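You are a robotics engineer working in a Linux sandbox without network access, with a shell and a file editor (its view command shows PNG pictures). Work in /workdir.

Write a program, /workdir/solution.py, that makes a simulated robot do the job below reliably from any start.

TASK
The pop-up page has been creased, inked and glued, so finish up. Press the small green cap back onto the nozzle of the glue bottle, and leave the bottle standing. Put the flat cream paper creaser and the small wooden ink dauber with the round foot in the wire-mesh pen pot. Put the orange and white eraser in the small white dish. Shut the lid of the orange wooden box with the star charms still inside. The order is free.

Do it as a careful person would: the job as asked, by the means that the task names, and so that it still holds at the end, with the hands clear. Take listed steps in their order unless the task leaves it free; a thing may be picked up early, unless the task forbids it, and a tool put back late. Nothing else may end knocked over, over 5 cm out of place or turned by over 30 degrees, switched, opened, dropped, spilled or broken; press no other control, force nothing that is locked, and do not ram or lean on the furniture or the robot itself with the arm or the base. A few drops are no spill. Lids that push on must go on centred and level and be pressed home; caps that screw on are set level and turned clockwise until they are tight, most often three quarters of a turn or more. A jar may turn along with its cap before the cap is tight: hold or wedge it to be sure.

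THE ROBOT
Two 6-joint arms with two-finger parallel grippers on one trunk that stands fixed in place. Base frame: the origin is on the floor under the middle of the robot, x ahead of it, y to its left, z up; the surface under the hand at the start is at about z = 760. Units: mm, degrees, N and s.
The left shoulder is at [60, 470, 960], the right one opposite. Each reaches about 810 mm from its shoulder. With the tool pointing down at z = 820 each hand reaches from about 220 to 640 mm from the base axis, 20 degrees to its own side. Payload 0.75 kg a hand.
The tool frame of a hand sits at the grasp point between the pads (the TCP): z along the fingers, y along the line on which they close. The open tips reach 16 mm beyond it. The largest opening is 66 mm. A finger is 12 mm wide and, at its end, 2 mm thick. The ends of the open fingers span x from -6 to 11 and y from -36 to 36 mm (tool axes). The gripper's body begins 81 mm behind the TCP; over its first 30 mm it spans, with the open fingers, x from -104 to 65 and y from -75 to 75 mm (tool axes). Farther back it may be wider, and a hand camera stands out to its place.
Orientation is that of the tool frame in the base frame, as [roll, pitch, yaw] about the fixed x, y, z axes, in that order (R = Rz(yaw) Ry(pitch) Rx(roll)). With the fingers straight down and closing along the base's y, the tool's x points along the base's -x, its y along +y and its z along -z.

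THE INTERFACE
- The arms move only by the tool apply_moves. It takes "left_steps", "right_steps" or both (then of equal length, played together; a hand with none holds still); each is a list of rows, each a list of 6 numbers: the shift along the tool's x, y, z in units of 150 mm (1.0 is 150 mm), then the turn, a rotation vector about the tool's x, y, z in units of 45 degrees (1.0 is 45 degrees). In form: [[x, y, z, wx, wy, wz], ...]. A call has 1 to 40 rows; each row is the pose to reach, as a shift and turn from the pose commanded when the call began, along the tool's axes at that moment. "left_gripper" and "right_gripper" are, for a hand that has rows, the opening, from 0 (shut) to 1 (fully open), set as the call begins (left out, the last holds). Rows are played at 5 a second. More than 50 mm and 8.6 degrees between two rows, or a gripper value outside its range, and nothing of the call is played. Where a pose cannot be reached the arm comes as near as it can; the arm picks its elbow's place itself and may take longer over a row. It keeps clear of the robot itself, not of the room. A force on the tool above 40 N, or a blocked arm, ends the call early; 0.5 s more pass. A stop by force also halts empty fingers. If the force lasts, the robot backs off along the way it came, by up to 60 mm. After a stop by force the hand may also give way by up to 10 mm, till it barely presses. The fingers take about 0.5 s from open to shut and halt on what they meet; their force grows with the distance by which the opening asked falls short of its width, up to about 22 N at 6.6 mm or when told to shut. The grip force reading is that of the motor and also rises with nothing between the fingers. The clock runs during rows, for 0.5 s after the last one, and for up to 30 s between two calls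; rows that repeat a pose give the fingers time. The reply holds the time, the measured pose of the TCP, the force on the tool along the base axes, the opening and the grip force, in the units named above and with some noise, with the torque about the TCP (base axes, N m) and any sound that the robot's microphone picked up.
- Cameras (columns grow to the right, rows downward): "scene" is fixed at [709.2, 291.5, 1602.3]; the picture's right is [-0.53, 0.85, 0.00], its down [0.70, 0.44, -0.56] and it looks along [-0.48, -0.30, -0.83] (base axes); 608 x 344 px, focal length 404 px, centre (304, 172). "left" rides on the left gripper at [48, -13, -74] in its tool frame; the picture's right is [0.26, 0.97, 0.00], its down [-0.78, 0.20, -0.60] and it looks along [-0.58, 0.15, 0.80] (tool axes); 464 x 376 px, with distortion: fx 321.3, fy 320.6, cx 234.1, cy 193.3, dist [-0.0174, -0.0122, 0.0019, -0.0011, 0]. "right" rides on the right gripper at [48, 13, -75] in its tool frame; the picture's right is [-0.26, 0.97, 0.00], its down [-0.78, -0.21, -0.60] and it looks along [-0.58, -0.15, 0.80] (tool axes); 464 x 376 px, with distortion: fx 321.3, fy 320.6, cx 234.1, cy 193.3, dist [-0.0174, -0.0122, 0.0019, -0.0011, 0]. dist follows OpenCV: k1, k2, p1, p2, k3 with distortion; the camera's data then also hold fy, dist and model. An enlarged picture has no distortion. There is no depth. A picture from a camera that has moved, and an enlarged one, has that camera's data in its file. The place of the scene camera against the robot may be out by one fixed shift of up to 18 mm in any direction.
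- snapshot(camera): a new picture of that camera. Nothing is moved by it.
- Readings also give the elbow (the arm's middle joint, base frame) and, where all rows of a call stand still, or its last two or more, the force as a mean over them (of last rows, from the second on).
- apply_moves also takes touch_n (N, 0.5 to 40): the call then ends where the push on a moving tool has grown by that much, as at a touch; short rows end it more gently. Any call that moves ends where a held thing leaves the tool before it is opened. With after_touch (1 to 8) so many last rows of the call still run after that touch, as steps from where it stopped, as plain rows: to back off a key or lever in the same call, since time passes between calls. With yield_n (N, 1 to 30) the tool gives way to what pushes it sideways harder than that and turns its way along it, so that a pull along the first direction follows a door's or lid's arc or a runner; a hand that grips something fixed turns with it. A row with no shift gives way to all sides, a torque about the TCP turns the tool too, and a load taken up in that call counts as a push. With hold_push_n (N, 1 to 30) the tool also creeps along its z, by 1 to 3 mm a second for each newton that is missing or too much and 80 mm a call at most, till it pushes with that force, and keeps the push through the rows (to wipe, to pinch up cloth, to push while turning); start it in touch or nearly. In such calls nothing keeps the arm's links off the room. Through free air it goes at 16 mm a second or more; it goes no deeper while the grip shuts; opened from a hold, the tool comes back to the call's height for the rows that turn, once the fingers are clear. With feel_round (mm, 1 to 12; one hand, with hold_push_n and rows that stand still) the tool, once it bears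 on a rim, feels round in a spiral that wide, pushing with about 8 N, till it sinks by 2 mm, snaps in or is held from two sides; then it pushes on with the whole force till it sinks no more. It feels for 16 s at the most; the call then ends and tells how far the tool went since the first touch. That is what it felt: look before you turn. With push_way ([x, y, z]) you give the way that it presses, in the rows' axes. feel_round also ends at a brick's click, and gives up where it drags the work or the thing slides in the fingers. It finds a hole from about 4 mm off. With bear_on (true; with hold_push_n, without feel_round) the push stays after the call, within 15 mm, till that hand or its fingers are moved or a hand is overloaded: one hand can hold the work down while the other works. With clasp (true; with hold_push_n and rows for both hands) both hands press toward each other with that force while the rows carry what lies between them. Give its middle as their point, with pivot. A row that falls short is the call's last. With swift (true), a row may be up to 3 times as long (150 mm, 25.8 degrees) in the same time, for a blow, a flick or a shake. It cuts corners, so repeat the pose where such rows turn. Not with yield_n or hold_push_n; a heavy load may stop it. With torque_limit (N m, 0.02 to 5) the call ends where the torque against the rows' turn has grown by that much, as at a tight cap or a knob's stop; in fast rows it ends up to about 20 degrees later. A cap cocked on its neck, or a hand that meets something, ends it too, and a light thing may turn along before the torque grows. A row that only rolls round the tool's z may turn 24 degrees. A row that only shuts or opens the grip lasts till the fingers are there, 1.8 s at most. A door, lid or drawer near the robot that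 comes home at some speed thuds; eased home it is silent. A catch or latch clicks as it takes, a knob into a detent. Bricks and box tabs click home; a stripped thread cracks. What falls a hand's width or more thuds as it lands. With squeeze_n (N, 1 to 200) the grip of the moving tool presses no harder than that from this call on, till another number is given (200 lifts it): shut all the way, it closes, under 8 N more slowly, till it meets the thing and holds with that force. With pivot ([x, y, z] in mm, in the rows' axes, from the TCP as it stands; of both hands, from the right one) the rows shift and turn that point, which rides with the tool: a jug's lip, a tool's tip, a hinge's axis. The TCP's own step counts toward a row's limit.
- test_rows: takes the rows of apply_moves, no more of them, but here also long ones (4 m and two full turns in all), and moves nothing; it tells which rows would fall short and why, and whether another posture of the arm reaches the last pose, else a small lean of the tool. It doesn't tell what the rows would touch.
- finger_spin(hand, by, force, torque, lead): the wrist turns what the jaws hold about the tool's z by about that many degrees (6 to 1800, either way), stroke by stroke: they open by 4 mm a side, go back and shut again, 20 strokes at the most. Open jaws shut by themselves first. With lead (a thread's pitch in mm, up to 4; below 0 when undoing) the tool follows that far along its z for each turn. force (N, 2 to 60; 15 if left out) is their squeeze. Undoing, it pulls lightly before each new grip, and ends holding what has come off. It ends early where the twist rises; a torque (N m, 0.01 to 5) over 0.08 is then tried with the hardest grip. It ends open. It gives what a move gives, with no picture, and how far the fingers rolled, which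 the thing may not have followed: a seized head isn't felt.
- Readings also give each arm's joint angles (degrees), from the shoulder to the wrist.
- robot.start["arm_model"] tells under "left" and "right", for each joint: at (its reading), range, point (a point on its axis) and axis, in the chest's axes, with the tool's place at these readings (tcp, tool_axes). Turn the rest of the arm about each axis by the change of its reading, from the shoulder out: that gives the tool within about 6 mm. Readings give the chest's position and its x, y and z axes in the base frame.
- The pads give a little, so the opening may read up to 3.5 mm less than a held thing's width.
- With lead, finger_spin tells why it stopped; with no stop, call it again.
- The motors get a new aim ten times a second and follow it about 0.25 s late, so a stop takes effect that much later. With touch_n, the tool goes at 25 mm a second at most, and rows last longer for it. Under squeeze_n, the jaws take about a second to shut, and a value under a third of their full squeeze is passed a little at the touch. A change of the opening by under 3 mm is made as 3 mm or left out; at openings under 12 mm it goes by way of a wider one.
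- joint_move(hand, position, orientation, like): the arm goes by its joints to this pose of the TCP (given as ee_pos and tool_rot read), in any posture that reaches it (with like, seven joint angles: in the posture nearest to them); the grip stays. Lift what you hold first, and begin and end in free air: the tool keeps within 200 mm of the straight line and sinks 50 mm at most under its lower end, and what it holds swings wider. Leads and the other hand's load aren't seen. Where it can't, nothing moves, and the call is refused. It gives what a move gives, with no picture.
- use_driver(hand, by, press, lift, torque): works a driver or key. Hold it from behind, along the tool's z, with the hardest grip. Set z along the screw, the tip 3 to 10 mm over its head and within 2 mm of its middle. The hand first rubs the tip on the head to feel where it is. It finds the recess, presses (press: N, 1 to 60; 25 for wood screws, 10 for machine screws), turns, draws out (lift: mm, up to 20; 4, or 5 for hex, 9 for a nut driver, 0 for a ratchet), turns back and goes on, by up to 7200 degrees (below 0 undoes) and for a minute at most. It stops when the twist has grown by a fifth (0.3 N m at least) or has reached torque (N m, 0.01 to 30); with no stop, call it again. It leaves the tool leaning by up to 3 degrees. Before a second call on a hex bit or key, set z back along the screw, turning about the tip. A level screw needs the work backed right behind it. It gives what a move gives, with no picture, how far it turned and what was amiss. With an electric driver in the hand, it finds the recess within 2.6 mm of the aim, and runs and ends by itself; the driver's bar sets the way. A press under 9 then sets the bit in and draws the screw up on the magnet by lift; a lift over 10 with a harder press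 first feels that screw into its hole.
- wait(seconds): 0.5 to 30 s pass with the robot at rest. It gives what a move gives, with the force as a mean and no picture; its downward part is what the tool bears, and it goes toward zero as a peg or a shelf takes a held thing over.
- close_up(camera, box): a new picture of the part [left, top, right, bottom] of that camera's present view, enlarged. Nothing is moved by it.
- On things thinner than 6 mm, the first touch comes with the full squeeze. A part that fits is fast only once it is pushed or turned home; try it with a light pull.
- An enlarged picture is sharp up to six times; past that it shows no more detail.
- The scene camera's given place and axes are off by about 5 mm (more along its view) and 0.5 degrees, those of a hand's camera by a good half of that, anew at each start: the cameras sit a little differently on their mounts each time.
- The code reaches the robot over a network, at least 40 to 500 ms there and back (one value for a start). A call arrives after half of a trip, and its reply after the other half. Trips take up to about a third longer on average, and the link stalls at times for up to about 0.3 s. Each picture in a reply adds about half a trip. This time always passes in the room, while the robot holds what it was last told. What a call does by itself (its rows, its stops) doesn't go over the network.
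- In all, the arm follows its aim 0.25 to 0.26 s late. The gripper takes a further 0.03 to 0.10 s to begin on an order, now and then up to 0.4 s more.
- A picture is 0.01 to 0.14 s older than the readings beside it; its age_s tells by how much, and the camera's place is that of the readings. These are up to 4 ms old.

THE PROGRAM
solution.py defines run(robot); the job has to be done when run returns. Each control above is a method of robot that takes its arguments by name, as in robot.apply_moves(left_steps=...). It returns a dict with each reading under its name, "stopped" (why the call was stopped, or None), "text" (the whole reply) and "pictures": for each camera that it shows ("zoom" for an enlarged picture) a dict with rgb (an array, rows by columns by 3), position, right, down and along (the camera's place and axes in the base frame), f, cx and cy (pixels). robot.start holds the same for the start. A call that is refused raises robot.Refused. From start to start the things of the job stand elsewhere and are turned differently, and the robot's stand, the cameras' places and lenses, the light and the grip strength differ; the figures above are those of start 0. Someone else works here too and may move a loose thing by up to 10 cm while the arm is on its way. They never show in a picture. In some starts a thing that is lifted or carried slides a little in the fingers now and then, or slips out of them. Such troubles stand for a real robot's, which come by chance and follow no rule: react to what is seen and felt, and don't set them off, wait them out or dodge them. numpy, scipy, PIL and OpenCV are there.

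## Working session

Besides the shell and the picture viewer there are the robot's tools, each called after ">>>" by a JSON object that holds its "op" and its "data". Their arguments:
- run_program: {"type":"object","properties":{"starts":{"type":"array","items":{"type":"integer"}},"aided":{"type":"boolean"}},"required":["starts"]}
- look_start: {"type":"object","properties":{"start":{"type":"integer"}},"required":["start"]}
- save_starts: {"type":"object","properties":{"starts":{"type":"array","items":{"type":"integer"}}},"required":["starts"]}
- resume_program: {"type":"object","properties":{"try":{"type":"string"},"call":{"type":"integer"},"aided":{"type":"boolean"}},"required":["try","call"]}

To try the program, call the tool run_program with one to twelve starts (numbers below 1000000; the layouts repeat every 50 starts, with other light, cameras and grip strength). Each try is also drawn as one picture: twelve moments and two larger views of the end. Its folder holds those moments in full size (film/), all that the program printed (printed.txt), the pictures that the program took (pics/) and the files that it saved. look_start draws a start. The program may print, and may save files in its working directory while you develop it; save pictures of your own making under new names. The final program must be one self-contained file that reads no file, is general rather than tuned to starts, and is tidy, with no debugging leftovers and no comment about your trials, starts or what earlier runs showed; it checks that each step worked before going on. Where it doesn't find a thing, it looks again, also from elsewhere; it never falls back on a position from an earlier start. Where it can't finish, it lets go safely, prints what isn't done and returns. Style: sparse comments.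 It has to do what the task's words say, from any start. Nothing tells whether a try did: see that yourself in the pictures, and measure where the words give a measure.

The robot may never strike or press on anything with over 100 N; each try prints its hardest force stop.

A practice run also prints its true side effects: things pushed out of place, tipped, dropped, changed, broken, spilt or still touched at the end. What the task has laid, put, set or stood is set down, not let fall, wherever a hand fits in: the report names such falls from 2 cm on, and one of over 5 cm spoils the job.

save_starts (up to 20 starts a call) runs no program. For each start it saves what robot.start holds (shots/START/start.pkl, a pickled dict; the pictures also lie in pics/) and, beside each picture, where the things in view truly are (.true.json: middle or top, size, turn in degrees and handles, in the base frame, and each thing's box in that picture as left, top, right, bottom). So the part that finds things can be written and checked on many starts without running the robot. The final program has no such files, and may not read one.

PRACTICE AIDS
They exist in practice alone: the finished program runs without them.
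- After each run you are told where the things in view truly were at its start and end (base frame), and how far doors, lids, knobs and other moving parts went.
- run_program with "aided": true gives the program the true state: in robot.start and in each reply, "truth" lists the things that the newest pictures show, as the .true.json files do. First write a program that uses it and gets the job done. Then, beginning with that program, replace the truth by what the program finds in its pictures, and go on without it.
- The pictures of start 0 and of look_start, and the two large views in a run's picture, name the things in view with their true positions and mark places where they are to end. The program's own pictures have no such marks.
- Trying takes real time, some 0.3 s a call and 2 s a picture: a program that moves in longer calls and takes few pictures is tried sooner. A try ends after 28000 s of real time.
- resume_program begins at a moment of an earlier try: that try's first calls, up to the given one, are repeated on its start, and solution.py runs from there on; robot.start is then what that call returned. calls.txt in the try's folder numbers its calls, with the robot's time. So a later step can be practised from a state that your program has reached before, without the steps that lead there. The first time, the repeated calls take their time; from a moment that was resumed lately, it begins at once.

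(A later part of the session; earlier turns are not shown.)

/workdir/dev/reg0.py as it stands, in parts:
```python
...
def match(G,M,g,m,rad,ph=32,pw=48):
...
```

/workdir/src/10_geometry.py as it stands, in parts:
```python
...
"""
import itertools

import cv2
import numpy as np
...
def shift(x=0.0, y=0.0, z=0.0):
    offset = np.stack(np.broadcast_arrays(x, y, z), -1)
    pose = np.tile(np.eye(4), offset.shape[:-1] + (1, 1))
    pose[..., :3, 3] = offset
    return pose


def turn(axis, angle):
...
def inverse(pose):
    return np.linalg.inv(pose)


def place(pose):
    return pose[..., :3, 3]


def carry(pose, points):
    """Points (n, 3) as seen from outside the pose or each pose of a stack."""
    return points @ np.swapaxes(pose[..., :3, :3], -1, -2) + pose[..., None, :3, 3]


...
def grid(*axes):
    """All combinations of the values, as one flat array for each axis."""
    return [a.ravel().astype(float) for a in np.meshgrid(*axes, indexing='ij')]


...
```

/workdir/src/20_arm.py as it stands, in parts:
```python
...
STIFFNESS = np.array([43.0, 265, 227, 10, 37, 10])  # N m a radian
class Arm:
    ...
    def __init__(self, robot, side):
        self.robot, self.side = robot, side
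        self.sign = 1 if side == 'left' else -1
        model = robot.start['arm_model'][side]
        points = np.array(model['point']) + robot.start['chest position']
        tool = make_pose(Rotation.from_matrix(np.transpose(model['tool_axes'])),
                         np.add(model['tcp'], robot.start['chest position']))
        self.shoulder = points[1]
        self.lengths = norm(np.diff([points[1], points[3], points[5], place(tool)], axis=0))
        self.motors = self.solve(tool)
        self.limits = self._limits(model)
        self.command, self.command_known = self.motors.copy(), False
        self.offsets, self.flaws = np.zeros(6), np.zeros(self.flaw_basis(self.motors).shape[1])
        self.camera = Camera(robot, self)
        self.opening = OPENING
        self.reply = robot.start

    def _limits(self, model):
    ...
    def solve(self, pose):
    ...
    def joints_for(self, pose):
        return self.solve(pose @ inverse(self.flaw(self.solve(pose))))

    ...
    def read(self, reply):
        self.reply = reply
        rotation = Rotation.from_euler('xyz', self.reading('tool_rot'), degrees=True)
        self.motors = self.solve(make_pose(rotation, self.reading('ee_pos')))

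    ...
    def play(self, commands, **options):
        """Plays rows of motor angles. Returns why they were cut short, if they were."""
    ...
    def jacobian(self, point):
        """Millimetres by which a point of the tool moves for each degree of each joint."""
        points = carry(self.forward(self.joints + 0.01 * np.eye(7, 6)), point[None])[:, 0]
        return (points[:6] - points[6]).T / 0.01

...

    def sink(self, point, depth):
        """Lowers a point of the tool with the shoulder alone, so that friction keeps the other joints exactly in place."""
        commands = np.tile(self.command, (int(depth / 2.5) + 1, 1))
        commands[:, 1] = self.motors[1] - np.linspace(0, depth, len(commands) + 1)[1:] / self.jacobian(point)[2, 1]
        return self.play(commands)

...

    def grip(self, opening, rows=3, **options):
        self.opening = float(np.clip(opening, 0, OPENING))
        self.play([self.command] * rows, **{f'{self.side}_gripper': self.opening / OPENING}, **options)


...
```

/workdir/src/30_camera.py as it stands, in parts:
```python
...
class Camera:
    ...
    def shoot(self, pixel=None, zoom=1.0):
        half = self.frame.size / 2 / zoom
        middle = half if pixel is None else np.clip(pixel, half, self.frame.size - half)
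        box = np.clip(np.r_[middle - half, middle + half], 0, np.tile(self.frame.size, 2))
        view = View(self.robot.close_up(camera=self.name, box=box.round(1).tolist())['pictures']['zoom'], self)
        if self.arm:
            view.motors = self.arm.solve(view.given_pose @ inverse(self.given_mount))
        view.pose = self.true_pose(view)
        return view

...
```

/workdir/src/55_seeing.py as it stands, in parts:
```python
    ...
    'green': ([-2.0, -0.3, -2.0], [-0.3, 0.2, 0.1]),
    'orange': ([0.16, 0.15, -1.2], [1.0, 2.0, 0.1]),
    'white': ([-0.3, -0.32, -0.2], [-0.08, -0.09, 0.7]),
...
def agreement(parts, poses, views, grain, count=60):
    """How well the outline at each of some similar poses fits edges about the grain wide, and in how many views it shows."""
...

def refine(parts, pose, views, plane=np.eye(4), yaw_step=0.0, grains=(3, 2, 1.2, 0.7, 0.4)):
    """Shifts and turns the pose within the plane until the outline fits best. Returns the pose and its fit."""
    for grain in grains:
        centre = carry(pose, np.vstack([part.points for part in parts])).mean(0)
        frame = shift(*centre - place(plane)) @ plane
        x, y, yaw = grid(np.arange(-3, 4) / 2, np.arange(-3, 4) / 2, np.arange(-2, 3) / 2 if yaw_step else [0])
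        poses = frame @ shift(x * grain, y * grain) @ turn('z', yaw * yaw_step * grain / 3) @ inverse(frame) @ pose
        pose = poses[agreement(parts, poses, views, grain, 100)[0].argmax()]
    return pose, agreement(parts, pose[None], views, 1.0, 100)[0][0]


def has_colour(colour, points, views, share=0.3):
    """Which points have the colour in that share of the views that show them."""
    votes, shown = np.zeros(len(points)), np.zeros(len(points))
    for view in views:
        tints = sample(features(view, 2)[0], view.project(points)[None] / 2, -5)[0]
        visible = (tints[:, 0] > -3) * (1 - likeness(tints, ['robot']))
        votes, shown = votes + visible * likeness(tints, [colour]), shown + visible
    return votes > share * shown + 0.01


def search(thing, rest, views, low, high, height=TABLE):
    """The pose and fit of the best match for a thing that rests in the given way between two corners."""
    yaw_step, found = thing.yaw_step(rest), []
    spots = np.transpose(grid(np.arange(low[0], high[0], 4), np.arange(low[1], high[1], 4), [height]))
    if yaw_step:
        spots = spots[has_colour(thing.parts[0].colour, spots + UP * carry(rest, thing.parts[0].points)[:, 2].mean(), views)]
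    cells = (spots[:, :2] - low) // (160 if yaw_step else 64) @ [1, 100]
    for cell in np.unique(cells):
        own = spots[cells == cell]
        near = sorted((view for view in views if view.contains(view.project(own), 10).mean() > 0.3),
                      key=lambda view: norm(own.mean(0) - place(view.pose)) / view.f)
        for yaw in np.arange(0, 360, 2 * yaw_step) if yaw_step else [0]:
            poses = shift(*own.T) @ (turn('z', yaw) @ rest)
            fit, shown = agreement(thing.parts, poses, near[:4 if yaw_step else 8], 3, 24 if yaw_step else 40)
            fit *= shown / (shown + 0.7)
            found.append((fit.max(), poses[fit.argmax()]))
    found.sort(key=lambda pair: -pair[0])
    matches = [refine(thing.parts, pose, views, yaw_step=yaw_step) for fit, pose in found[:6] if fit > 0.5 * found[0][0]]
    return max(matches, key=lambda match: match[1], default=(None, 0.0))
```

```bash
cd /workdir && cat src/70_job.py dev/trace.py dev/exp11.py dev/vw.py dev/pic.py dev/load.py dev/plan1.py dev/inh1.py
```

```text
# ---------------------------------------------------------------- the job

class Hand(Arm):
    """An arm that knows what it holds, and how to move over the table."""

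    load = in_hand = way = None

    def check(self, stopped):
        if self.load and self.width < 0.4 * self.load.width:
            name, self.load = self.load.name, None
            raise Trouble(f'the {name} slipped out of the fingers')
        if stopped:
            raise Trouble(f'the arm stopped: {stopped}')

    def lifted(self, poses):
        bottom = lowest(poses, hand_spheres(self, OPENING))
        if self.load:
            bottom = np.minimum(bottom, lowest(poses @ self.in_hand, thing_spheres(self.load)))
        return lifted(self, poses, bottom)

    def travel(self, target):
        """Goes from one pose high over the table to another."""
        path = subdivide(np.array([self.joints, self.solve(target)]), 12)
        if np.abs(path[-1] - path[0]).max() > 3:
            raised = self.solve(self.lifted(self.forward(path)))
            raised += 360 * np.round((path - raised) / 360)
            self.check(self.follow(np.clip(raised, *(self.limits + self.offsets[:, None] + [-4, 4]).T)[1:], 36))

    def go_to(self, x, y, z, heading, tilt):
        self.travel(shift(x, self.sign * y, z) @ aim(self.sign * heading, tilt))

    def along(self, way, step=20.0):
        self.check(self.follow(np.vstack([self.line(end, start) for start, end in zip([self.pose, *way], way)]), step))

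    def arrive(self, target, sideways=1.0, vertical=3.0):
        self.settle(carry(target, FINGERTIPS[None])[0], FINGERTIPS, np.array([sideways, sideways, vertical]))

    def rise(self):
        """Goes back to a safe height by the way that it came."""
        if self.way is not None:
            higher = self.way[self.way[:, 2, 3] > self.pose[2, 3] + 3]
            if len(higher):
                self.along(higher, 15)
        if self.lifted(self.pose)[2, 3] > self.pose[2, 3] + 8:
            self.along([self.lifted(self.pose)])
        self.way = None
        self.anchor()


class Job:
    def __init__(self, robot):
        self.refusal = robot.Refused
        self.arms = [Hand(robot, side) for side in ('left', 'right')]
        self.world = World(robot, self.arms)
        self.things = self.world.things

    def attempt(self, step, *arguments):
        """Whether the step succeeded within a few tries."""
        for _ in range(8):
            try:
                for arm in self.arms:
                    arm.rise()
                step(*arguments)
                return True
            except (Trouble, self.refusal) as trouble:
                print(f'Trying again: {trouble}.')
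        return False

    def look_around(self):
        views = self.world.calibrate()
        for thing in self.things.values():
            self.world.identify(thing, views)

    def holder(self, thing):
        return next((arm for arm in self.arms if arm.load is thing), None)

    def locate(self, thing):
        if thing.pose is None and not self.holder(thing):
            self.free_hands()
            if not self.world.identify(thing, sum(self.world.survey(LOOKOUTS), [])):
                raise Trouble(f'the {thing.name} is nowhere to be seen')

    def free_hands(self):
        for arm in self.arms:
            if arm.load:
                self.put(arm, Aside(arm.load, self.world))
                arm.rise()

    def park(self, *arms):
        for arm in arms:
            arm.go_to(*PARKING)

    def approach(self, arm, target, ways, cost, numbers):
        """Brings the hand to the standoff of the way that the numbers give, looking before each stage."""

        def plan():
            if cost(numbers[None])[0] >= IMPOSSIBLE:
                raise Trouble('the way is not free')
            return ways(numbers[None])[0]

        way = plan()
        self.park(*(other for other in self.arms if other is not arm))
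        arm.travel(way[-1])
        for last in (False, True):
            seen = self.world.watch(arm, target)
            if last and not seen:
                target.pose = None
                raise Trouble(f'the {target.name} is not where it was')
            if last and arm.load:
                self.world.inspect_load(arm)
            before, way = way, plan()
            if np.abs(as_vector(inverse(before[0]) @ way[0])).max() > 14:
                raise Trouble('something has shifted')
            arm.way = way
            arm.along(way[STANDOFF:STANDOFF + 1] if last else way[:STANDOFF - 1:-1])
        return way

    def shut_box(self):
        box = self.things['box']
        self.locate(box)
        if box.angle > 2:
            strokes = [LidStroke(arm, box, self.world) for arm in self.arms]
            numbers, _, stroke = min(((*optimise(stroke.cost, stroke.LOW, stroke.HIGH), stroke) for stroke in strokes),
                                     key=lambda plan: plan[1])
            arm = stroke.arm
            arm.grip(0)
            way = self.approach(arm, box, stroke.ways, stroke.cost, numbers)
            arm.along(way[STANDOFF - 1::-1], 12)
            arm.way = None
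            arm.along(stroke.arcs(numbers[None])[0, -2::-1], 8)
            arm.press(FINGERTIPS, [4, 8, 0])
            arm.rise()
            arm.grip(OPENING)
            self.world.measure_lid(self.world.pictures(arm, box.middle, 180))
        if box.angle > 2:
            raise Trouble('the lid is still open')

    def plan_pick(self, goal):
        """The cost, the grasps and the numbers of the best grasp, of either hand, from which the goal can be reached."""
        plans = []
        for arm in self.arms:
            grasps = Grasps(arm, goal.thing, self.world)

            def cost(numbers):
                in_hand = inverse(grasps.poses(numbers[:, :4])) @ goal.thing.pose
                return grasps.cost(numbers[:, :4]) + goal.cost(arm, numbers[:, 4:], in_hand)

            numbers, total = optimise(cost, grasps.LOW + goal.LOW, grasps.HIGH + goal.HIGH)
            plans.append((total, grasps, numbers[:4]))
        return min(plans, key=lambda plan: plan[0])

    def pick(self, grasps, numbers):
        arm, thing = grasps.arm, grasps.thing
        arm.grip(grasps.opening)
        way = self.approach(arm, thing, grasps.ways, grasps.cost, numbers)
        arm.along(way[STANDOFF - 1:0:-1], 12)
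        arm.arrive(way[1])
        arm.along(way[:1], 5)
        arm.arrive(way[0], 1.2, 1.6)
        arm.grip(0, rows=5)
        if abs(arm.width - thing.width + 1) > 5:
            arm.grip(grasps.opening)
            raise Trouble(f'the fingers missed the {thing.name}')
        in_hand = inverse(arm.pose) @ thing.pose
        off_centre = np.interp(numbers[3], [0, 1], carry(in_hand, thing.grips)[:, 1])
        arm.load, arm.in_hand, thing.pose = thing, shift(y=-off_centre) @ in_hand, None
        arm.rise()
        return arm

    def put(self, arm, goal):
        def cost(numbers):
            return goal.cost(arm, numbers, arm.in_hand)

        thing, (numbers, _) = arm.load, optimise(cost, goal.LOW, goal.HIGH)
        way = self.approach(arm, goal.target, lambda numbers: goal.ways(arm, numbers, arm.in_hand), cost, numbers)
        goal.insert(arm, way)
        thing.pose, thing.loose, arm.load = arm.pose @ arm.in_hand, goal.target is None, None
        if thing.loose:
            thing.rest, thing.pose = thing.rests[0], goal.poses(numbers[None])[0][0]
        arm.grip(arm.width + goal.RELEASE, rows=5)
        arm.along(way[1:STANDOFF + 1], 10)

    def transfer(self, goal):
        thing = goal.thing
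        self.locate(goal.target)
        self.locate(thing)
        arm = self.holder(thing)
        if arm and optimise(lambda numbers: goal.cost(arm, numbers, arm.in_hand), goal.LOW, goal.HIGH)[1] >= IMPOSSIBLE:
            arm = None
        if arm is None:
            self.free_hands()
            cost, *grasp = self.plan_pick(goal)
            if cost >= IMPOSSIBLE:
                self.pick(*self.plan_pick(Aside(thing, self.world))[1:])
                self.free_hands()
                cost, *grasp = self.plan_pick(goal)
            arm = self.pick(*grasp)
        self.put(arm, goal)
        arm.rise()
        if not goal.reached(self.world.pictures(arm, thing.middle, thing.size + 60)):
            thing.pose = None
            raise Trouble(f'the {thing.name} is not in its place')

    def tasks(self):
        things, world = self.things, self.world
        return {
            'shut the lid of the box': (self.shut_box,),
            'put the eraser in the dish': (self.transfer, InDish(things['eraser'], things['dish'], world)),
            'press the cap onto the bottle': (self.transfer, OnNozzle(things['cap'], things['bottle'], world)),
            'put the dauber in the pen pot': (self.transfer, StandingInPot(things['dauber'], things['pot'], world)),
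            'put the creaser in the pen pot': (self.transfer, LeaningInPot(things['creaser'], things['pot'], world)),
        }


def run(robot):
    job = Job(robot)
    tasks = job.tasks()
    if job.attempt(job.look_around):
        for _ in range(2):
            tasks = {name: task for name, task in tasks.items() if not job.attempt(*task)}
    job.attempt(job.free_hands)
    job.attempt(job.park, *job.arms)
    print('Not done: ' + '; '.join(tasks) + '.' if tasks else 'All done.')


# dev only: tracing
import pickle, time, traceback
np.set_printoptions(suppress=True, precision=1, linewidth=190)
_log = open('trace.txt', 'w')
def log(*a): _print(*a, file=_log, flush=True)
_print = print
def print(*a): _print(*a); log('PRINT', *a)
TN = {'eraser':'eraser','dish':'trinket dish','bottle':'glue bottle','cap':'glue cap','dauber':'ink dauber','pot':'pen pot','creaser':'bone folder','box':'wooden trinket box'}
class Spy:
    def __init__(self, robot): self.robot = robot; self.start = robot.start; self.n = 0; self.last = robot.start; self.Refused = robot.Refused; self.truth = {}; SPY.append(self)
    def __getattr__(self, name):
        def call(**k):
            r = getattr(self.robot, name)(**k); self.n += 1
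            for t in r.get('truth') or []:
                old = self.truth.get(t['name']); t['call'] = self.n; self.truth[t['name']] = t
            if name != 'close_up':
                self.last = r
                extra = [l for l in r['text'].split('\n') if l and not any(l.startswith(p) for p in ('left_', 'right_', 'time_s', 'chest', 'truth', 'left joints allow', 'right joints allow', 'stops so far', 'stopped in'))]
                if r['stopped'] or any(l not in SEEN_LINES or 'ound' in l or 'lick' in l or 'hud' in l for l in extra):
                    SEEN_LINES.update(extra)
                    log('   call', self.n, name, r['stopped'], extra)
            return r
        return call
SPY = []; SEEN_LINES = set()
def true(t):
    x = SPY[0].truth.get(TN[t.name])
    return 'true %s y%s t%s @%d' % (x['centre'], x['yaw'], x['tilt'], x['call']) if x else ''
def believed(t, pose):
    P = t.points; return '%s y%.0f t%.0f' % (carry(pose, (P.min(0) + P.max(0))[None]/2)[0], np.degrees(np.arctan2(pose[1, 0], pose[0, 0])), angle_between(pose[:3, 2], UP))
def say(arm, tag):
    r = arm.reply
    log('#%d' % arm.robot.n, tag, 't%.0f' % r['time_s'], arm.side, 'tip', carry(arm.pose, FINGERTIPS[None])[0], 'F', arm.reading('wrist_force'), 'w', arm.width)
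def wrap(cls, name, after):
    f = getattr(cls, name)
    def g(self, *a, **k):
        r = f(self, *a, **k); after(self, r, *a); return r
    setattr(cls, name, g)
wrap(World, 'identify', lambda W, r, t, *a: log('identify', t.name, r, None if t.pose is None else believed(t, t.pose), '%.2f' % t.fit, getattr(t, 'angle', ''), true(t)))
wrap(World, 'calibrate', lambda W, r: log('calibrated; bare', W.bare, 'call', SPY[0].n, 'links', len(W.calibration.links), W.calibration.errors))
wrap(World, 'measure_lid', lambda W, r, *a: log('lid', W.things['box'].angle))
wrap(Job, 'plan_pick', lambda J, r, goal, *a: log('plan', goal.thing.name, type(goal).__name__, '%.1f' % r[0], r[1].arm.side, r[2]))
wrap(Job, 'pick', lambda J, arm, *a: say(arm, 'picked'))
wrap(Job, 'approach', lambda J, way, arm, t, w, cost, u: log('   approach', u, 'cost %.1f' % cost(u[None])[0], 'q', arm.solve(way[0]).round(), 'tilt %.0f' % tilt_of(way[0])))
wrap(Job, 'put', lambda J, r, arm, goal: (say(arm, 'put'), log('   at', believed(goal.thing, goal.thing.pose))))
wrap(Hand, 'grip', lambda arm, r, *a: say(arm, 'grip %.0f' % a[0]))
wrap(Goal, 'coloured_area', lambda g, r, *a: log('   area', a[0], r))
for G in (InDish, StandingInPot, LeaningInPot, OnNozzle): wrap(G, 'reached', lambda g, r, V: (log('reached', g.thing.name, r, true(g.thing), '|', true(g.target)), dump('check', g.thing, g.thing.pose, V, g.target.pose)))
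_dump = open('views.pkl', 'wb')
def dump(tag, t, pose, views, tool=None):
    pickle.dump(dict(tag=tag, name=t.name, pose=pose, rest=t.rest, fit=t.fit, tool=tool, call=SPY[0].n, truth=dict(SPY[0].truth),
                     views=[dict(rgb=v.rgb, f=v.f, centre=v.centre, size=v.size, pose=v.pose, wood=v.camera.wood, cam=v.camera.name) for v in views]), _dump); _dump.flush()
_track = World.track
def track(self, t, views, wanted):
    p = t.pose; r = _track(self, t, views, wanted); d = place(t.pose) - place(p)
    if wanted or d.any():
        log('   track', t.name, r, d, 'fit %.2f/%.2f' % (agreement(t.parts, t.pose[None], views, 1.0, 100)[0][0], t.fit), 'call', SPY[0].n, believed(t, t.pose), true(t))
        dump('track', t, t.pose, views)
    return r
World.track = track
_pics = World.pictures
def pics(self, *a): LAST[:] = V = _pics(self, *a); return V
World.pictures = pics; LAST = []
_insp = World.inspect_load
def insp(self, arm):
    h = arm.in_hand; _insp(self, arm); t = arm.load; f = lambda h: agreement(t.parts, (arm.pose @ h)[None], LAST, 1.0, 100)[0][0]
    log('   slid', as_vector(inverse(h) @ arm.in_hand), 'fit %.2f>%.2f' % (f(h), f(arm.in_hand)), 'call', arm.robot.n, believed(t, arm.pose @ arm.in_hand), true(t)); dump('load', t, arm.pose @ arm.in_hand, LAST, (arm.pose, h))
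World.inspect_load = insp
_inc = Calibration.include
def inc(self, view):
    arm = view.camera.arm; p = arm.pose; n = len(self.links); _inc(self, view)
    log('   include', len(self.links[-1][1]) if len(self.links) > n else 0, carry(arm.pose, FINGERTIPS[None])[0] - carry(p, FINGERTIPS[None])[0])
Calibration.include = inc
_run = run
def run(robot):
    t0 = time.time()
    try: _run(Spy(robot))
    except Exception: log(traceback.format_exc()); raise
    finally: log('END t%.0f' % SPY[0].last['time_s'], 'calls', SPY[0].n, 'real %.0f' % (time.time() - t0), 'cpu %.0f' % time.process_time())

_moves = open('moves.pkl', 'wb'); _play = Arm.play
def play(self, commands, **k):
    m, c = self.motors.copy(), self.command.copy(); r = _play(self, commands, **k); import sys
    pickle.dump(dict(side=self.side, m0=m, c0=c, m1=self.motors.copy(), c1=self.command.copy(), rows=np.array(commands), by=sys._getframe(1).f_code.co_name, off=self.offsets.copy(), call=SPY[0].n, F=self.reading('wrist_force'), stopped=r, wanted=sys._getframe(1).f_locals.get('wanted')), _moves); _moves.flush()
    return r
Arm.play = play
def rec(arm, tag):
    log('#%d' % arm.robot.n, tag, 'cap', place(arm.pose @ arm.in_hand), 'F', arm.reading('wrist_force'), 'w', arm.width, 'dq', (arm.command - arm.motors).round(2).tolist())
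def insert(self, arm, way):
    W = self.world; c = place(arm.in_hand); arm.arrive(way[STANDOFF], .7, 4); log('bottle', place(self.target.pose)); rec(arm, 'standoff')
    def look(tag, both=False):
        V = [W.scene.shoot_at(place(arm.pose @ arm.in_hand), 60)] + ([arm.camera.shoot_at(place(arm.pose @ arm.in_hand), 60)] if both else [])
        dump(tag, self.thing, arm.pose @ arm.in_hand, V, self.target.pose); log('     ', true(self.thing), true(self.target))
    look('ins', True)
    for f in (0, 5, 9, 13, 17, 21):
        arm.sink(c, place(arm.pose @ arm.in_hand)[2] - 908); rec(arm, 'sunk')
        if f: arm.press(c, [f/2, f, f]); rec(arm, 'press %d' % f)
        look('ins', True)
        if f: arm.press(c, [0])
        arm.along([shift(z=8) @ arm.pose], 4); rec(arm, 'pulled'); look('pull', True)
        if arm.robot.truth['glue bottle']['centre'][2] > 847: log('FAST at', f); break
    arm.along([shift(z=-8) @ arm.pose], 3); rec(arm, 'down'); look('down')
OnNozzle.insert = insert
_tasks = Job.tasks
Job.tasks = lambda self: {k: v for k, v in _tasks(self).items() if 'cap' in k or 'lid' in k}
# python dev/vw.py run_dir name[,name] first last [cols scale]: overlays of believed pose on logged views
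exec(open('/workdir/dev/load.py').read())
from mont import mont
def records(d):
    f=open(d+'/views.pkl','rb')
    while True:
        try: r=pickle.load(f)
        except Exception: return
        V=[]
        for x in r['views']:
            v=View.__new__(View); v.__dict__.update(x); v.camera=types.SimpleNamespace(wood=x['wood'],name=x['cam']); v.levels={}; V.append(v)
        r['views']=V; yield r
if __name__=='__main__':
    ims=[]
    for r in records(sys.argv[1]):
        if (sys.argv[2]=='all' or r['name'] in sys.argv[2].split(',')) and int(sys.argv[3])<=r['call']<=int(sys.argv[4]):
            for v in r['views']:
                im=draw(v,[(TH[r['name']].parts,r['pose'])],1,70); im=im[:,72:536] if im.shape[1]>500 else im
                im=np.ascontiguousarray(im); cv2.putText(im,'%d %s'%(r['call'],r['tag']),(5,25),0,.8,(255,0,0),2); ims.append(im)
    mont(ims,'dev/m.png',int(sys.argv[5]) if len(sys.argv)>5 else 4,float(sys.argv[6]) if len(sys.argv)>6 else .7)
# python dev/pic.py cols scale run_dir call call ... [run_dir call ...]: montage of the pictures of those calls
import sys,glob; sys.path.insert(0,'/workdir/dev')
from mont import mont
F=[]
for a in sys.argv[3:]:
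    if not a.isdigit():
        d=a; calls=[l.split() for l in open(d+'/calls.txt') if l[0].isdigit()]; C=[int(c[0]) for c in calls if c[-1]=='close_up']; P=sorted(glob.glob(d+'/pics/*_zoom.png'),key=lambda p:int(p.split('/')[-1].split('_')[0]))
    else: F.append(P[C.index(int(a))])
mont(F,'/workdir/dev/m.png',int(sys.argv[1]),float(sys.argv[2]))
from scipy.optimize import least_squares
import sys,pickle,glob,time,os,types
sys.path.insert(0,'/workdir/dev')
exec(''.join(open(f).read() for f in sorted(glob.glob('/workdir/src/*.py'))))
np.set_printoptions(suppress=True, precision=1, linewidth=190)
LOGS={int(p.split('start')[1].split('/')[0]):p for p in sorted(glob.glob('/workdir/runs/009_*/log.pkl')+glob.glob('/workdir/runs/01[12]_*/log.pkl'))}
def mkview(d,cam):
    v=View.__new__(View); v.__dict__.update(d); v.pose=v.given_pose; v.camera=cam; v.levels={}
    if cam.arm: v.motors=cam.arm.solve(v.given_pose@inverse(cam.given_mount))
    return v
def load(s,cal=False):
    L=pickle.load(open(LOGS[s],'rb')); robot=types.SimpleNamespace(start=L['start'])
    arms=[Arm(robot,k) for k in('left','right')]; A=dict(left=arms[0].camera,right=arms[1].camera,low=arms[1].camera); sc=Camera(robot)
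    scene=[mkview(d,sc) for d in L['scene']]
    hand=[mkview(d,A[k]) for k,d in L['hand'] if k!='low']; low=[mkview(d,A[k]) for k,d in L['hand'] if k=='low']
    tips=[(mkview(d,A[k]),float(w)) for k,w,d in L['tips']]
    tips=[(v,w,find_finger_corners(v,w)) for v,w in tips]
    if cal:
        C=Calibration(arms,scene,tips); C._apply(pickle.load(open('/workdir/dev/cal_%d.pkl'%s,'rb'))[0])
        for v in scene+hand+low: v.pose=v.camera.true_pose(v)
        f='/workdir/dev/wood_%d.pkl'%s
        if not os.path.exists(f): pickle.dump([wood_tint([v for v in scene[1:]+hand if v.camera is c]) for c in (sc,A['left'],A['right'])],open(f,'wb'))
        sc.wood,A['left'].wood,A['right'].wood=pickle.load(open(f,'rb'))
    return L,arms,scene,hand,low,tips
TN={'eraser':'eraser','dish':'trinket dish','bottle':'glue bottle','cap':'glue cap','dauber':'ink dauber','pot':'pen pot','creaser':'bone folder','box':'wooden trinket box'}
def true_pose(name,T):
    t=T[TN[name]]; return shift(*t['centre'][:2],760)@turn('z',t['yaw']+(90 if name=='box' else 0))
def draw(v,items,k=2,count=400):
    im=cv2.resize(np.ascontiguousarray(v.rgb[...,::-1]),None,fx=k,fy=k,interpolation=cv2.INTER_CUBIC)
    for parts,pose in items:
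        if ((place(pose)-place(v.pose))@v.pose[:3,2])<30: continue
        P,N,C=outline(parts,pose,v,count)
        for u in (v.project(carry(pose,P))+0.5)*k-0.5:
            if np.abs(u).max()<5000: cv2.circle(im,tuple(int(x) for x in (u*4).round()),4,(0,0,255),-1,cv2.LINE_AA,2)
    return im

from summ import truth
YS=dict(eraser=8,creaser=4,box=6)

TH={t.name:t for t in make_things()}; PARTS={n:t.parts for n,t in TH.items()}
exec(open('/workdir/dev/load.py').read())
for s in map(int,sys.argv[1:]):
    T=truth(s); S=pickle.load(open('/workdir/shots/%d/start.pkl'%s,'rb')); job=Job(types.SimpleNamespace(start=S,Refused=ValueError)); W=job.world; TH=job.things
    try:
        for n in TN: TH[n].pose=true_pose(n,T)
    except KeyError as e: print(s,'missing',e); continue
    bx=TH['box'].pose[0,3]; W.bare=np.array([bx-190,bx+65]); W.room.solids+=[Block([W.bare[1]+50,-700,600],[900,700,TABLE+15]),Block([W.bare[1]+110,-700,600],[900,700,TABLE+65])]
    o=[]; t0=time.time()
    st=LidStroke(job.arms[1],TH['box'],W); u,c=optimise(st.cost,st.LOW,st.HIGH); o.append('lid c%.0f %s'%(c,u.round()))
    TH['box'].set_lid(0)
    for name,task in list(job.tasks().items())[1:]:
        goal=task[1]; th=goal.thing; c,g,u=job.plan_pick(goal); h=inverse(g.poses(u[None])[0])@th.pose
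        v,c2=optimise(lambda n:goal.cost(g.arm,n,h),goal.LOW,goal.HIGH); way=goal.ways(g.arm,v[None],h)[0]; th.pose=goal.poses(v[None])[0][0]
        o.append('%s %s c%.0f t%.0f/%.0f e%.0f/%.0f b%.0f %s'%(th.name[:3],g.arm.side[0],c,u[1],tilt_of(way[0]),g.arm.solve(g.poses(u[None])[0])[2],g.arm.solve(way[0])[2],blindness(g.arm,way[4:5],place(way[4:5]@h),W.scene)[0],('a%.1f '%u[3] if th.name=='creaser' else '')+' '.join('%.0f'%x for x in v[1:2]))) 
    print(s,' | '.join(o),'%.0fs'%(time.time()-t0),flush=True)
exec(open('/workdir/dev/vw.py').read().split("if __name__")[0])
for d in sys.argv[1:]:
  for r in records(d):
    if r['tag']!='load': continue
    t=TH[r['name']]; tool,h=r['tool']; V=r['views']; p0=tool@h; pl=tool@turn('x',90)
    grains=[g for g in (3,3,2,1.2,.7,.4) if g<t.size/8]
    p1,f1=refine(t.parts,p0,V,pl,0,grains); p2,f2=refine(t.parts,p1,V,pl,min(400/t.size,12),grains)
    T=r['truth'][TN[t.name]]; tl=lambda p:angle_between(p[:3,2],UP)
    print(d[5:],t.name,'f0 %.2f f1 %.2f f2 %.2f'%(agreement(t.parts,p0[None],V,1.,100)[0][0],f1,f2),'shift',as_vector(inverse(p0)@p1)[:3],'tilt %.0f %.0f true %d'%(tl(p1),tl(p2),T['tilt']),['%.2f'%agreement(t.parts,p2[None],[v],1.,100)[0][0] for v in V])
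```

View /workdir/start0/pics/000_scene.png

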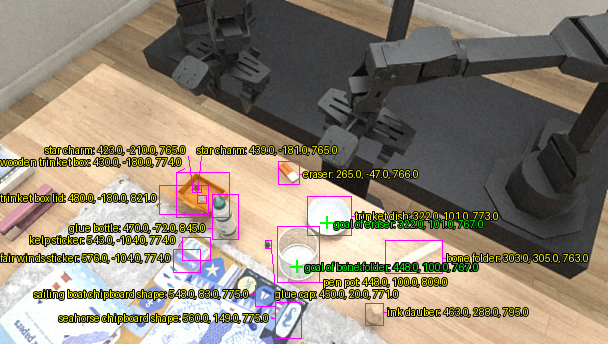

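```bash
cd /workdir && ls runs | tail -12; cat runs/019_start0/trace.txt | cut -c1-230
```

```text
017_start3
017_start5
018_start0
018_start4
019_start0
019_start4
020_start0
020_start1
020_start2
020_start3
020_start4
020_start5
#4 grip 46 t6 left tip [293.8 379.6 995.8] F [12.5 -5.3  5.1] w 46.1
#7 grip 46 t11 right tip [ 293.5 -379.5  995.2] F [7.9 4.2 1.7] w 46.1
#16 grip 66 t19 left tip [ 234.9  470.9 1064.7] F [4.5 1.9 1.4] w 65.9
#48 grip 66 t84 right tip [ 233.2 -470.6 1064.7] F [ 1.8 -1.9 -1.2] w 65.9
calibrated; bare [240 496] call 79 links 30 [-18.9   3.9  -2.6  -0.4  -0.   -0.3   0.3   0.   -0.   -1.7  -2.2   2.    1.2  -1.7   0.   -0.1   0.1  -0.    1.8   0.1   0.   -6.   -1.3   1.   -1.1   1.8  -6.1  -0.2   0.   -0. ]
identify cap True [457.5  16.4 770.1] y0 t0 0.31  true [450.0, 20.0, 771.0] y-90.0 t0 @76
identify bottle True [477.2 -76.5 845. ] y0 t0 0.38  true [470.0, -72.0, 845.0] y-3.0 t0 @79
identify dauber True [470.6 284.8 792. ] y0 t0 0.42  true [463.0, 288.0, 795.0] y-168.0 t0 @79
identify pot True [455.2  96.3 809. ] y0 t0 0.56  true [448.0, 100.0, 809.0] y-99.0 t0 @79
identify dish True [329.1  97.5 772.5] y0 t0 0.73  true [322.0, 101.0, 773.0] y-77.0 t0 @79
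identify eraser True [271.7 -50.  766. ] y70 t0 0.51  true [265.0, -47.0, 766.0] y70.0 t0 @79
identify creaser True [308.5 303.2 763.9] y150 t0 0.79  true [303.0, 305.0, 763.0] y150.0 t0 @79
lid 110
identify box True [ 451.  -184.7  806.9] y0 t0 0.50 110 true [430.0, -180.0, 774.0] y-90.0 t0 @78
#80 grip 0 t180 right tip [ 241.7 -485.6 1070.3] F [ 3.4  0.5 -0.6] w 0.0
   include 28 [ 0.1 -0.1  0.1]
   track box True [0.4 0.2 0. ] fit 0.48/0.50 call 84 [ 451.3 -184.5  806.9] y0 t0 true [430.0, -180.0, 774.0] y-90.0 t0 @84
   include 11 [ 0.2 -0.3  0.2]
   track box True [-0.   0.1  0. ] fit 0.43/0.50 call 88 [ 451.3 -184.3  806.9] y0 t0 true [430.0, -180.0, 774.0] y-90.0 t0 @88
   approach [142.7   0.   -0. ] cost 0.0 q [  32.  -35.   52.    0.   74. -110.] tilt 0
#96 grip 66 t208 right tip [ 416.3 -186.   956.2] F [ 6.6  5.  -2. ] w 65.9
lid 0
plan eraser InDish 4.1 left [23.   5.5  0.   0.9]
#99 grip 42 t215 left tip [ 243.1  465.3 1069.3] F [ 0.3  1.9 -3.9] w 42.1
   include 52 [-0.1  0.2  0.2]
   track eraser True [0.1 0.  0. ] fit 0.55/0.51 call 104 [271.8 -50.  766. ] y69 t0 true [265.0, -47.0, 766.0] y70.0 t0 @104
   include 35 [-0.5 -0.3 -0. ]
   track eraser True [0.  0.1 0. ] fit 0.40/0.51 call 108 [271.8 -49.9 766. ] y69 t0 true [265.0, -47.0, 766.0] y70.0 t0 @108
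   approach [23.   5.5  0.   0.9] cost 0.0 q [-66. -27.  51.  -4.  63.  46.] tilt 5
#124 grip 0 t251 left tip [272.8 -49.4 764.6] F [ 0.8 -0.7 -1.7] w 20.9
#125 picked t255 left tip [271.2 -37.5 952.8] F [ -2.4   4.2 -10.6] w 20.9
   include 43 [-0.   0.   0.1]
   track dish True [0. 0. 0.] fit 0.68/0.73 call 129 [329.1  97.5 772.5] y0 t0 true [322.0, 101.0, 773.0] y-77.0 t0 @129
   include 0 [0. 0. 0.]
   track dish True [0.  0.8 0. ] fit 0.43/0.73 call 133 [329.1  98.3 772.5] y0 t0 true [322.0, 101.0, 773.0] y-77.0 t0 @133
   slid [ 3.8  0.   2.8 -0.  -0.4  0. ] fit 0.21>0.26 call 135 [324.6  97.8 814.7] y176 t0 true [322.0, 101.0, 811.0] y177.0 t0 @135
   approach [176.1   0.4] cost 4.2 q [-56. -45.  84.   7.  47. -57.] tilt 6
#147 grip 33 t283 left tip [330.6  98.  767.4] F [ 1.9 -5.5  6. ] w 33.1
#148 put t286 left tip [330.5  98.7 807.4] F [ -0.3   1.  -10.5] w 33.1
   at [327.6  98.7 774.8] y176 t0
   area orange 736
reached eraser True true [324.0, 101.0, 772.0] y177.0 t4 @151 | true [322.0, 101.0, 773.0] y-77.0 t0 @151
plan cap OnNozzle 3.5 right [20.5 35.  -0.1  0.8]
#152 grip 31 t294 right tip [ 233.1 -470.2 1066.5] F [ 2.  -0.7  0.8] w 31.0
   include 0 [0. 0. 0.]
   track cap True [-0.4 -0.4  0. ] fit 0.54/0.31 call 157 [457.1  16.  770.1] y0 t0 true [450.0, 20.0, 771.0] y-90.0 t0 @157
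   include 12 [ 0.2 -0.5 -0.2]
   track cap True [0.2 0.2 0. ] fit 0.65/0.31 call 161 [457.3  16.2 770.1] y0 t0 true [450.0, 20.0, 771.0] y-90.0 t0 @161
   approach [20.5 35.  -0.1  0.8] cost 2.1 q [ 57. -28.  59. -36.  35.  62.] tilt 35
#169 grip 0 t320 right tip [459.6  16.8 770.8] F [ 9.3 16.1 -2.2] w 10.4
#171 picked t325 right tip [428.5   3.  962.3] F [-0.4  1.9 -8.3] w 10.4
   include 17 [-0.1  0.1 -0.1]
   track bottle True [-0.6 -0.4  0. ] fit 0.42/0.38 call 175 [476.6 -77.  845. ] y0 t0 true [470.0, -72.0, 845.0] y-3.0 t0 @175
   include 16 [-0. -0.  0.]
   track bottle True [0. 0. 0.] fit 0.42/0.38 call 179 [476.6 -77.  845. ] y0 t0 true [470.0, -72.0, 845.0] y-3.0 t0 @179
   slid [ 0.8  0.3  1.  -0.2  0.6  0. ] fit 0.35>0.49 call 181 [476.9 -76.8 951.3] y-42 t1 true [470.0, -72.0, 951.0] y-132.0 t0 @181
   approach [-42.3] cost 1.4 q [ 55. -39.  49. -36.  74.  85.] tilt 36
bottle [476.6 -77.  760. ]
#188 standoff cap [476.1 -76.  942.6] F [ 6.6  9.  -3.1] w 10.4 dq [-0.11, -2.9, -0.29, -0.34, -0.16, -0.0]
      true [469.0, -71.0, 953.0] y-132.0 t1 @190 true [470.0, -72.0, 845.0] y-3.0 t0 @190
#191 sink 9 cap [476.5 -75.4 930. ] F [-6.7 -9.1  2. ] w 10.4 dq [-0.12, -0.41, -0.24, -0.29, 0.12, -0.1]
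      true [470.0, -71.0, 939.0] y-132.0 t1 @193 true [470.0, -72.0, 845.0] y-3.0 t0 @193
#194 sink 8 cap [476.3 -76.8 919.1] F [-3.5 -3.4  2.4] w 10.4 dq [-0.1, -0.31, -0.24, -0.21, -0.0, -0.09]
      true [470.0, -72.0, 928.0] y-132.0 t2 @196 true [470.0, -72.0, 845.0] y-3.0 t0 @196
#197 sink 8 cap [476.8 -76.9 913.7] F [-6.8 -7.7  5.9] w 10.4 dq [-0.07, 0.21, -0.14, -0.2, 0.09, -0.03]
      true [470.0, -72.0, 923.0] y-132.0 t2 @199 true [470.0, -72.0, 845.0] y-3.0 t0 @199
#200 sink 5 cap [477.8 -77.6 913.8] F [-11.2 -13.9   5.3] w 10.4 dq [-0.12, 0.4, -0.12, 0.35, 0.02, -0.08]
      true [471.0, -73.0, 924.0] y-132.0 t3 @202 true [470.0, -73.0, 845.0] y-3.0 t0 @202
#203 sink 4 cap [477.9 -77.3 913.8] F [-10.  -11.7   5.3] w 10.4 dq [-0.13, 0.33, 0.02, 0.35, -0.04, -0.06]
      true [471.0, -73.0, 924.0] y-132.0 t3 @205 true [470.0, -73.0, 845.0] y-3.0 t0 @205
#206 press cap [477.1 -76.7 913.1] F [-0.8 -1.9 13.5] w 10.4 dq [-0.06, 0.69, 0.34, 1.8, -0.01, 0.0]
      true [470.0, -72.0, 923.0] y-132.0 t3 @207 true [470.0, -72.0, 845.0] y-3.0 t0 @207
#208 press cap [474.5 -75.  912.5] F [11.1 12.3 22.5] w 10.8 dq [0.11, 1.37, 0.63, 2.06, 0.1, 0.01]
      true [468.0, -71.0, 922.0] y-133.0 t1 @209 true [469.0, -71.0, 845.0] y-3.0 t1 @209
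#210 press cap [472.7 -74.4 911.2] F [ 7.7  8.5 25.1] w 10.8 dq [0.22, 1.89, 1.06, 2.15, -0.05, 0.0]
      true [466.0, -70.0, 923.0] y-133.0 t2 @211 true [468.0, -71.0, 845.0] y-4.0 t1 @211
#212 press cap [469.9 -75.4 903.4] F [ 6.8  6.8 24.5] w 12.2 dq [0.3, 2.55, 0.22, 2.12, 0.57, -0.01]
      true [465.0, -71.0, 923.0] y-134.0 t2 @213 true [467.0, -72.0, 845.0] y-4.0 t2 @213
#214 press cap [470.3 -72.9 898.7] F [ 5.9  5.7 30.7] w 12.2 dq [0.28, 3.15, 1.24, 2.01, -0.08, 0.14]
      true [466.0, -70.0, 922.0] y-134.0 t2 @215 true [468.0, -71.0, 845.0] y-4.0 t2 @215
   call 216 apply_moves stopped in row 2 (right hand): the force on the tool passed its limit at 40 N (the readings are from after the stop); the commanded pose is now the measured one ["right joints allow a turn about the tool's 
#216 press cap [472.3 -73.6 898.7] F [-1.9 -4.6  2.4] w 12.2 dq [0.0, 0.0, 0.0, 0.0, 0.0, 0.0]
      true [467.0, -69.0, 922.0] y-134.0 t2 @217 true [468.0, -71.0, 845.0] y-4.0 t1 @217
      true [467.0, -69.0, 923.0] y-134.0 t2 @219 true [468.0, -71.0, 845.0] y-4.0 t1 @219
#220 grip 24 t364 right tip [473.6 -73.7 908.6] F [5.9 7.8 1.6] w 24.5
#221 put t366 right tip [478.4 -76.8 965.3] F [ 0.6  0.2 -8.6] w 24.5
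   at [472.7 -73.5 908.9] y-43 t3
reached cap True true [470.0, -72.0, 922.0] y-134.0 t0 @224 | true [470.0, -72.0, 845.0] y-4.0 t0 @224
plan dauber StandingInPot 5.2 left [126.1   7.9  -0.3   0.9]
#225 grip 43 t372 left tip [ 231.8  470.1 1065.4] F [1.7 2.1 2.1] w 42.8
   include 43 [ 0.  -0.1 -0.3]
   track dauber True [-0.1 -0.2  0. ] fit 0.33/0.42 call 230 [470.6 284.6 792. ] y0 t0 true [463.0, 288.0, 795.0] y-168.0 t0 @230
   include 50 [ 0.  -0.  -0.1]
   track dauber True [-0.1  0.3  0. ] fit 0.24/0.42 call 234 [470.4 285.  792. ] y0 t0 true [463.0, 288.0, 795.0] y-168.0 t0 @234
   approach [126.1   7.9  -0.3   0.9] cost 0.1 q [ -26.  -46.   76.    4.   67. -153.] tilt 8
#250 grip 0 t408 left tip [471.7 284.6 819.2] F [ 9.8 -5.3 -0.8] w 21.2
#252 picked t413 left tip [ 473.6  278.8 1010.6] F [-21.5  10.7  -9.5] w 21.2
   include 18 [-0.  -0.   0.1]
   track pot True [0.  0.2 0. ] fit 0.48/0.56 call 256 [455.2  96.5 809. ] y0 t0 true [448.0, 100.0, 809.0] y-99.0 t0 @256
   include 13 [ 0.  -0.  -0.1]
   track pot True [-0.1  0.   0. ] fit 0.42/0.56 call 260 [455.1  96.5 809. ] y0 t0 true [448.0, 100.0, 809.0] y-99.0 t0 @260
   slid [-0.  0. -0. -0.  0. -0.] fit 0.21>0.21 call 262 [458.2  96.7 907.2] y-130 t1 true [450.0, 101.0, 908.0] y63.0 t1 @262
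   approach [-129.9    0.2    3.6    0.2    2.9] cost 3.9 q [-45. -37.  57.   6.  65. -43.] tilt 7
#269 grip 26 t439 left tip [457.2  97.6 823.5] F [ 4.  -3.3  0.5] w 25.9
#270 put t442 left tip [455.3  96.8 935.5] F [-2.2  2.1 -9.3] w 25.9
   at [458.3  97.8 796.4] y-130 t1
reached dauber True true [450.0, 102.0, 799.0] y63.0 t0 @273 | true [448.0, 100.0, 809.0] y-99.0 t0 @273
plan creaser LeaningInPot 8.8 left [63.8  5.5 -0.   0.8]
#274 grip 40 t449 left tip [ 444.9  107.5 1014.6] F [ 5.9 -5.8 -3.5] w 40.0
   include 43 [ 0.  -0.1  0.1]
   track creaser True [ 0.3 -0.1  0. ] fit 0.71/0.79 call 278 [308.8 303.1 763.9] y150 t0 true [303.0, 305.0, 763.0] y150.0 t0 @278
   include 59 [ 0.1  0.2 -0.3]
   track creaser True [ 0.2 -0.2  0. ] fit 0.67/0.79 call 282 [309.  302.9 763.9] y150 t0 true [303.0, 305.0, 763.0] y150.0 t0 @282
   approach [63.8  5.5 -0.   0.8] cost 0.1 q [-35. -69. 133.   1.  20.  -6.] tilt 6
#289 grip 0 t469 left tip [273.5 323.7 761.5] F [-3.7  1.6  4.3] w 19.1
#290 picked t473 left tip [265.  326.9 954.7] F [  0.7   0.8 -10.9] w 19.1
   include 0 [0. 0. 0.]
   track pot True [ 0.2 -0.2  0. ] fit 0.49/0.56 call 294 [455.2  96.3 809. ] y0 t0 true [448.0, 100.0, 809.0] y-99.0 t0 @294
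   include 0 [0. 0. 0.]
   track pot True [0.1 0.  0. ] fit 0.46/0.56 call 298 [455.3  96.3 809. ] y0 t0 true [448.0, 100.0, 809.0] y-99.0 t0 @298
   slid [-2.5  0.   0.9  0.   0.8 -0. ] fit 0.11>0.17 call 300 [443.3  91.2 954.4] y25 t85 true [437.0, 96.0, 953.0] y22.0 t85 @300
   approach [ 28.9   4.  -21.7 -12.    0.6] cost 8.0 q [-68. -25.  61.  79.  90.  54.] tilt 81
#311 grip 31 t501 left tip [441.5  89.  881.8] F [-4.  10.6  5.3] w 31.0
#312 put t505 left tip [ 448.7   93.8 1001.9] F [-0.7  2.6 -8.7] w 31.0
   at [436.3  87.5 839.1] y21 t86
reached creaser True true [455.0, 95.0, 828.0] y11.0 t65 @315 | true [448.0, 100.0, 809.0] y-99.0 t0 @315
PRINT All done.
END t514 calls 316 real 562 cpu 88
```

```bash
cd /workdir && grep -h heard runs/02*/trace.txt runs/019*/trace.txt | cut -c1-250; grep -h "press\|sunk\|FAST\|standoff" runs/020_start2/trace.txt | cut -c1-200; ls runs/020_start2; tail -5 runs/020_start2/calls.txt
```

```text
   call 91 apply_moves None ['heard: thud']
   call 151 apply_moves None ['heard: snap']
   call 89 apply_moves None ['heard: thud']
   call 152 apply_moves None ['heard: snap']
   call 91 apply_moves None ['heard: thud']
   call 278 apply_moves None ['heard: snap']
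   call 91 apply_moves None ['heard: thud']
   call 181 apply_moves None ['heard: snap']
   call 93 apply_moves None ['heard: thud']
   call 167 apply_moves None ['heard: snap']
   call 92 apply_moves None ['heard: thud']
   call 195 apply_moves None ['heard: snap']
#267 standoff cap [530.8 -90.4 944.6] F [15.1  7.7 -2. ] w 10.2 dq [-0.07, -2.63, -0.36, 0.12, -0.17, -0.05]
#270 sunk cap [530.3 -90.4 910.9] F [-13.1  -7.5   4. ] w 10.2 dq [-0.03, 0.02, -0.04, -0.08, -0.18, -0.02]
#276 sunk cap [529.9 -90.7 910.7] F [-14.5  -7.8   4.3] w 10.2 dq [-0.02, 0.13, -0.56, -0.06, 0.2, 0.28]
#279 press 5 cap [530.5 -92.3 909.5] F [11.8  6.5 16.5] w 10.2 dq [-0.18, 0.56, 1.17, -0.84, -0.33, -0.46]
FAST at 5
calls.txt
film
film.png
moves.pkl
pics
printed.txt
solution.py
trace.txt
views.pkl
443 686.8 s apply_moves
444 688.8 s apply_moves
445 689.0 s close_up
446 689.2 s close_up
447 696.8 s apply_moves
```

```bash
cd /workdir && cp -r src dev/src_ctx4 && python - <<'EOF'
import re
def sub(f, a, b):
    s = open(f).read(); assert s.count(a) == 1, (f, a, s.count(a)); open(f, 'w').write(s.replace(a, b))

# arm
sub('src/20_arm.py', "        self.reply = robot.start\n", "        self.reply, self.snapped = robot.start, False\n")
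sub('src/20_arm.py', "        self.reply = reply\n", "        self.reply = reply\n        self.snapped |= bool(re.search(r'heard:.*(snap|click)', reply['text']))\n")
sub('src/10_geometry.py', "import itertools\n", "import itertools\nimport re\n")
s = open('src/20_arm.py').read()
old = s[s.index("    def sink("):s.index("    def grip(")]
sub('src/20_arm.py', old, '''    def height(self, point):
        return carry(self.pose, point[None])[0, 2]

    def sink(self, point, height):
        """Lowers a point of the tool with the shoulder alone, so that friction keeps the other joints exactly in place."""
        depth = max(self.height(point) - height, 0)
        commands = np.tile(self.command, (int(depth / 2.5) + 1, 1))
        commands[:, 1] = self.motors[1] - np.linspace(0, depth, len(commands) + 1)[1:] / self.jacobian(point)[2, 1]
        return self.play(commands)

    def press(self, pose, point, forces, enough=lambda: False):
        """Pushes a point of the tool down with each force in turn, keeps the soft joints from yielding sideways, and eases off."""
        lead = self.command - self.motors
        for force in [*forces, 0]:
            if force and enough():
                continue
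            wanted = self.joints_for(shift(z=self.height(point) - carry(pose, point[None])[0, 2]) @ pose)
            lead += 0.6 * (wanted - self.joints)
            torques = -force * np.degrees(self.jacobian(point)[2]) / 1000
            if self.play([wanted - self.offsets + lead + np.degrees(torques / STIFFNESS)] * 2):
                break

''')
sub('src/30_camera.py', "            view.motors = self.arm.solve(view.given_pose @ inverse(self.given_mount))", "            view.motors = self.arm.motors = self.arm.solve(view.given_pose @ inverse(self.given_mount))")

# seeing
s = open('src/55_seeing.py').read()
old = s[s.index("def refine("):s.index("def has_colour(")]
sub('src/55_seeing.py', old, '''def fit_of(parts, pose, views):
    return agreement(parts, pose[None], views, 1.0, 100)[0][0]


def refine(parts, pose, views, plane=np.eye(4), yaw_step=0.0, grains=(3, 2, 1.2, 0.7, 0.4)):
    """Shifts and turns the pose within the plane until the outline fits best. Returns the pose and its fit."""
    for grain in grains:
        centre = carry(pose, np.vstack([part.points for part in parts])).mean(0)
        frame = shift(*centre - place(plane)) @ plane
        x, y, yaw = grid(np.arange(-3, 4) / 2, np.arange(-3, 4) / 2, np.arange(-2, 3) / 2 if yaw_step else [0])
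        poses = frame @ shift(x * grain, y * grain) @ turn('z', yaw * yaw_step * grain / 3) @ inverse(frame) @ pose
        pose = poses[agreement(parts, poses, views, grain, 100)[0].argmax()]
    return pose, fit_of(parts, pose, views)


def best(matches):
    return max(matches, key=lambda match: match[1], default=(None, 0.0))


''')
s = open('src/55_seeing.py').read()
old = s[s.index("    matches = [refine("):]
sub('src/55_seeing.py', old, '''    return best(refine(thing.parts, pose, views, yaw_step=yaw_step) for fit, pose in found[:6] if fit > 0.5 * found[0][0])


''')
sub('src/55_seeing.py', "'orange': ([0.16, 0.15, -1.2]", "'orange': ([0.08, 0.18, -1.2]")
EOF
cat dev/det2.py; cat dev/det1.py; cat dev/summ.py
```

```text
exec(open('/workdir/dev/load.py').read())
TH['box'].set_lid(110)
for s in map(int,sys.argv[2:]):
    L,arms,scene,hand,low,tips=load(s,True); T=truth(s); V=scene[1:]+hand; G=pickle.load(open('dev/gauge_%d.pkl'%s,'rb')); o=[]; t0=time.time()
    for n in (TN if sys.argv[1]=='all' else sys.argv[1].split(',')):
        p0=G@true_pose(n,T)
        p,f=search(TH[n],TH[n].rests[0],V,(230,-340),(560,420))
        d=as_vector(inverse(p0)@p)
        o.append('%s %s %.2f'%(n[:3],' '.join('%4.1f'%x for x in (d[[0,1,5]] if n in YS else (place(p)-place(p0))[:2])),f))
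    print(s,'|'.join(o),'%.0fs'%(time.time()-t0),flush=True)
exec(open('/workdir/dev/load.py').read())
for s in map(int,sys.argv[1:]):
    L,arms,scene,hand,low,tips=load(s,True); T=truth(s); R={}
    for key,V in (('scene',scene[1:]),('left',[v for v in hand if v.camera.name=='left']),('right',[v for v in hand if v.camera.name=='right']),('all',scene[1:]+hand)):
        o=[]
        for n in TN:
            p0=true_pose(n,T); p,f=refine(PARTS[n],p0,V,yaw_step=YS.get(n,0),grains=(4,3,3,2,1.2,.7,.4))
            o.append('%s %5.1f %5.1f %.2f'%(n[:3],*(place(p)-place(p0))[:2],f) if f>0.2 else n[:3]+' '*17)
        print(s,key[0],' |'.join(o))
import json,pickle,glob,sys,os
import numpy as np
names=['eraser','trinket dish','glue bottle','glue cap','ink dauber','pen pot','bone folder','wooden trinket box','trinket box lid']
def truth(s):
    T={}
    for c in ['scene','left','right']:
        for t in json.load(open(f'shots/{s}/pics/000_{c}.true.json'))['things']:
            if t['name']=='star charm': continue
            T.setdefault(t['name'],dict(t,seen=[]))
            if 'box' in t: T[t['name']]['seen'].append(c[0])
    return T
if __name__=='__main__':
  S=sorted(int(os.path.basename(d)) for d in glob.glob('shots/*'))
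  for n in names:
    print('==',n)
    for s in S:
        t=truth(s).get(n)
        if not t: print(s,None); continue
        print(s,{k:v for k,v in t.items() if k not in('name','box','moves')})
```

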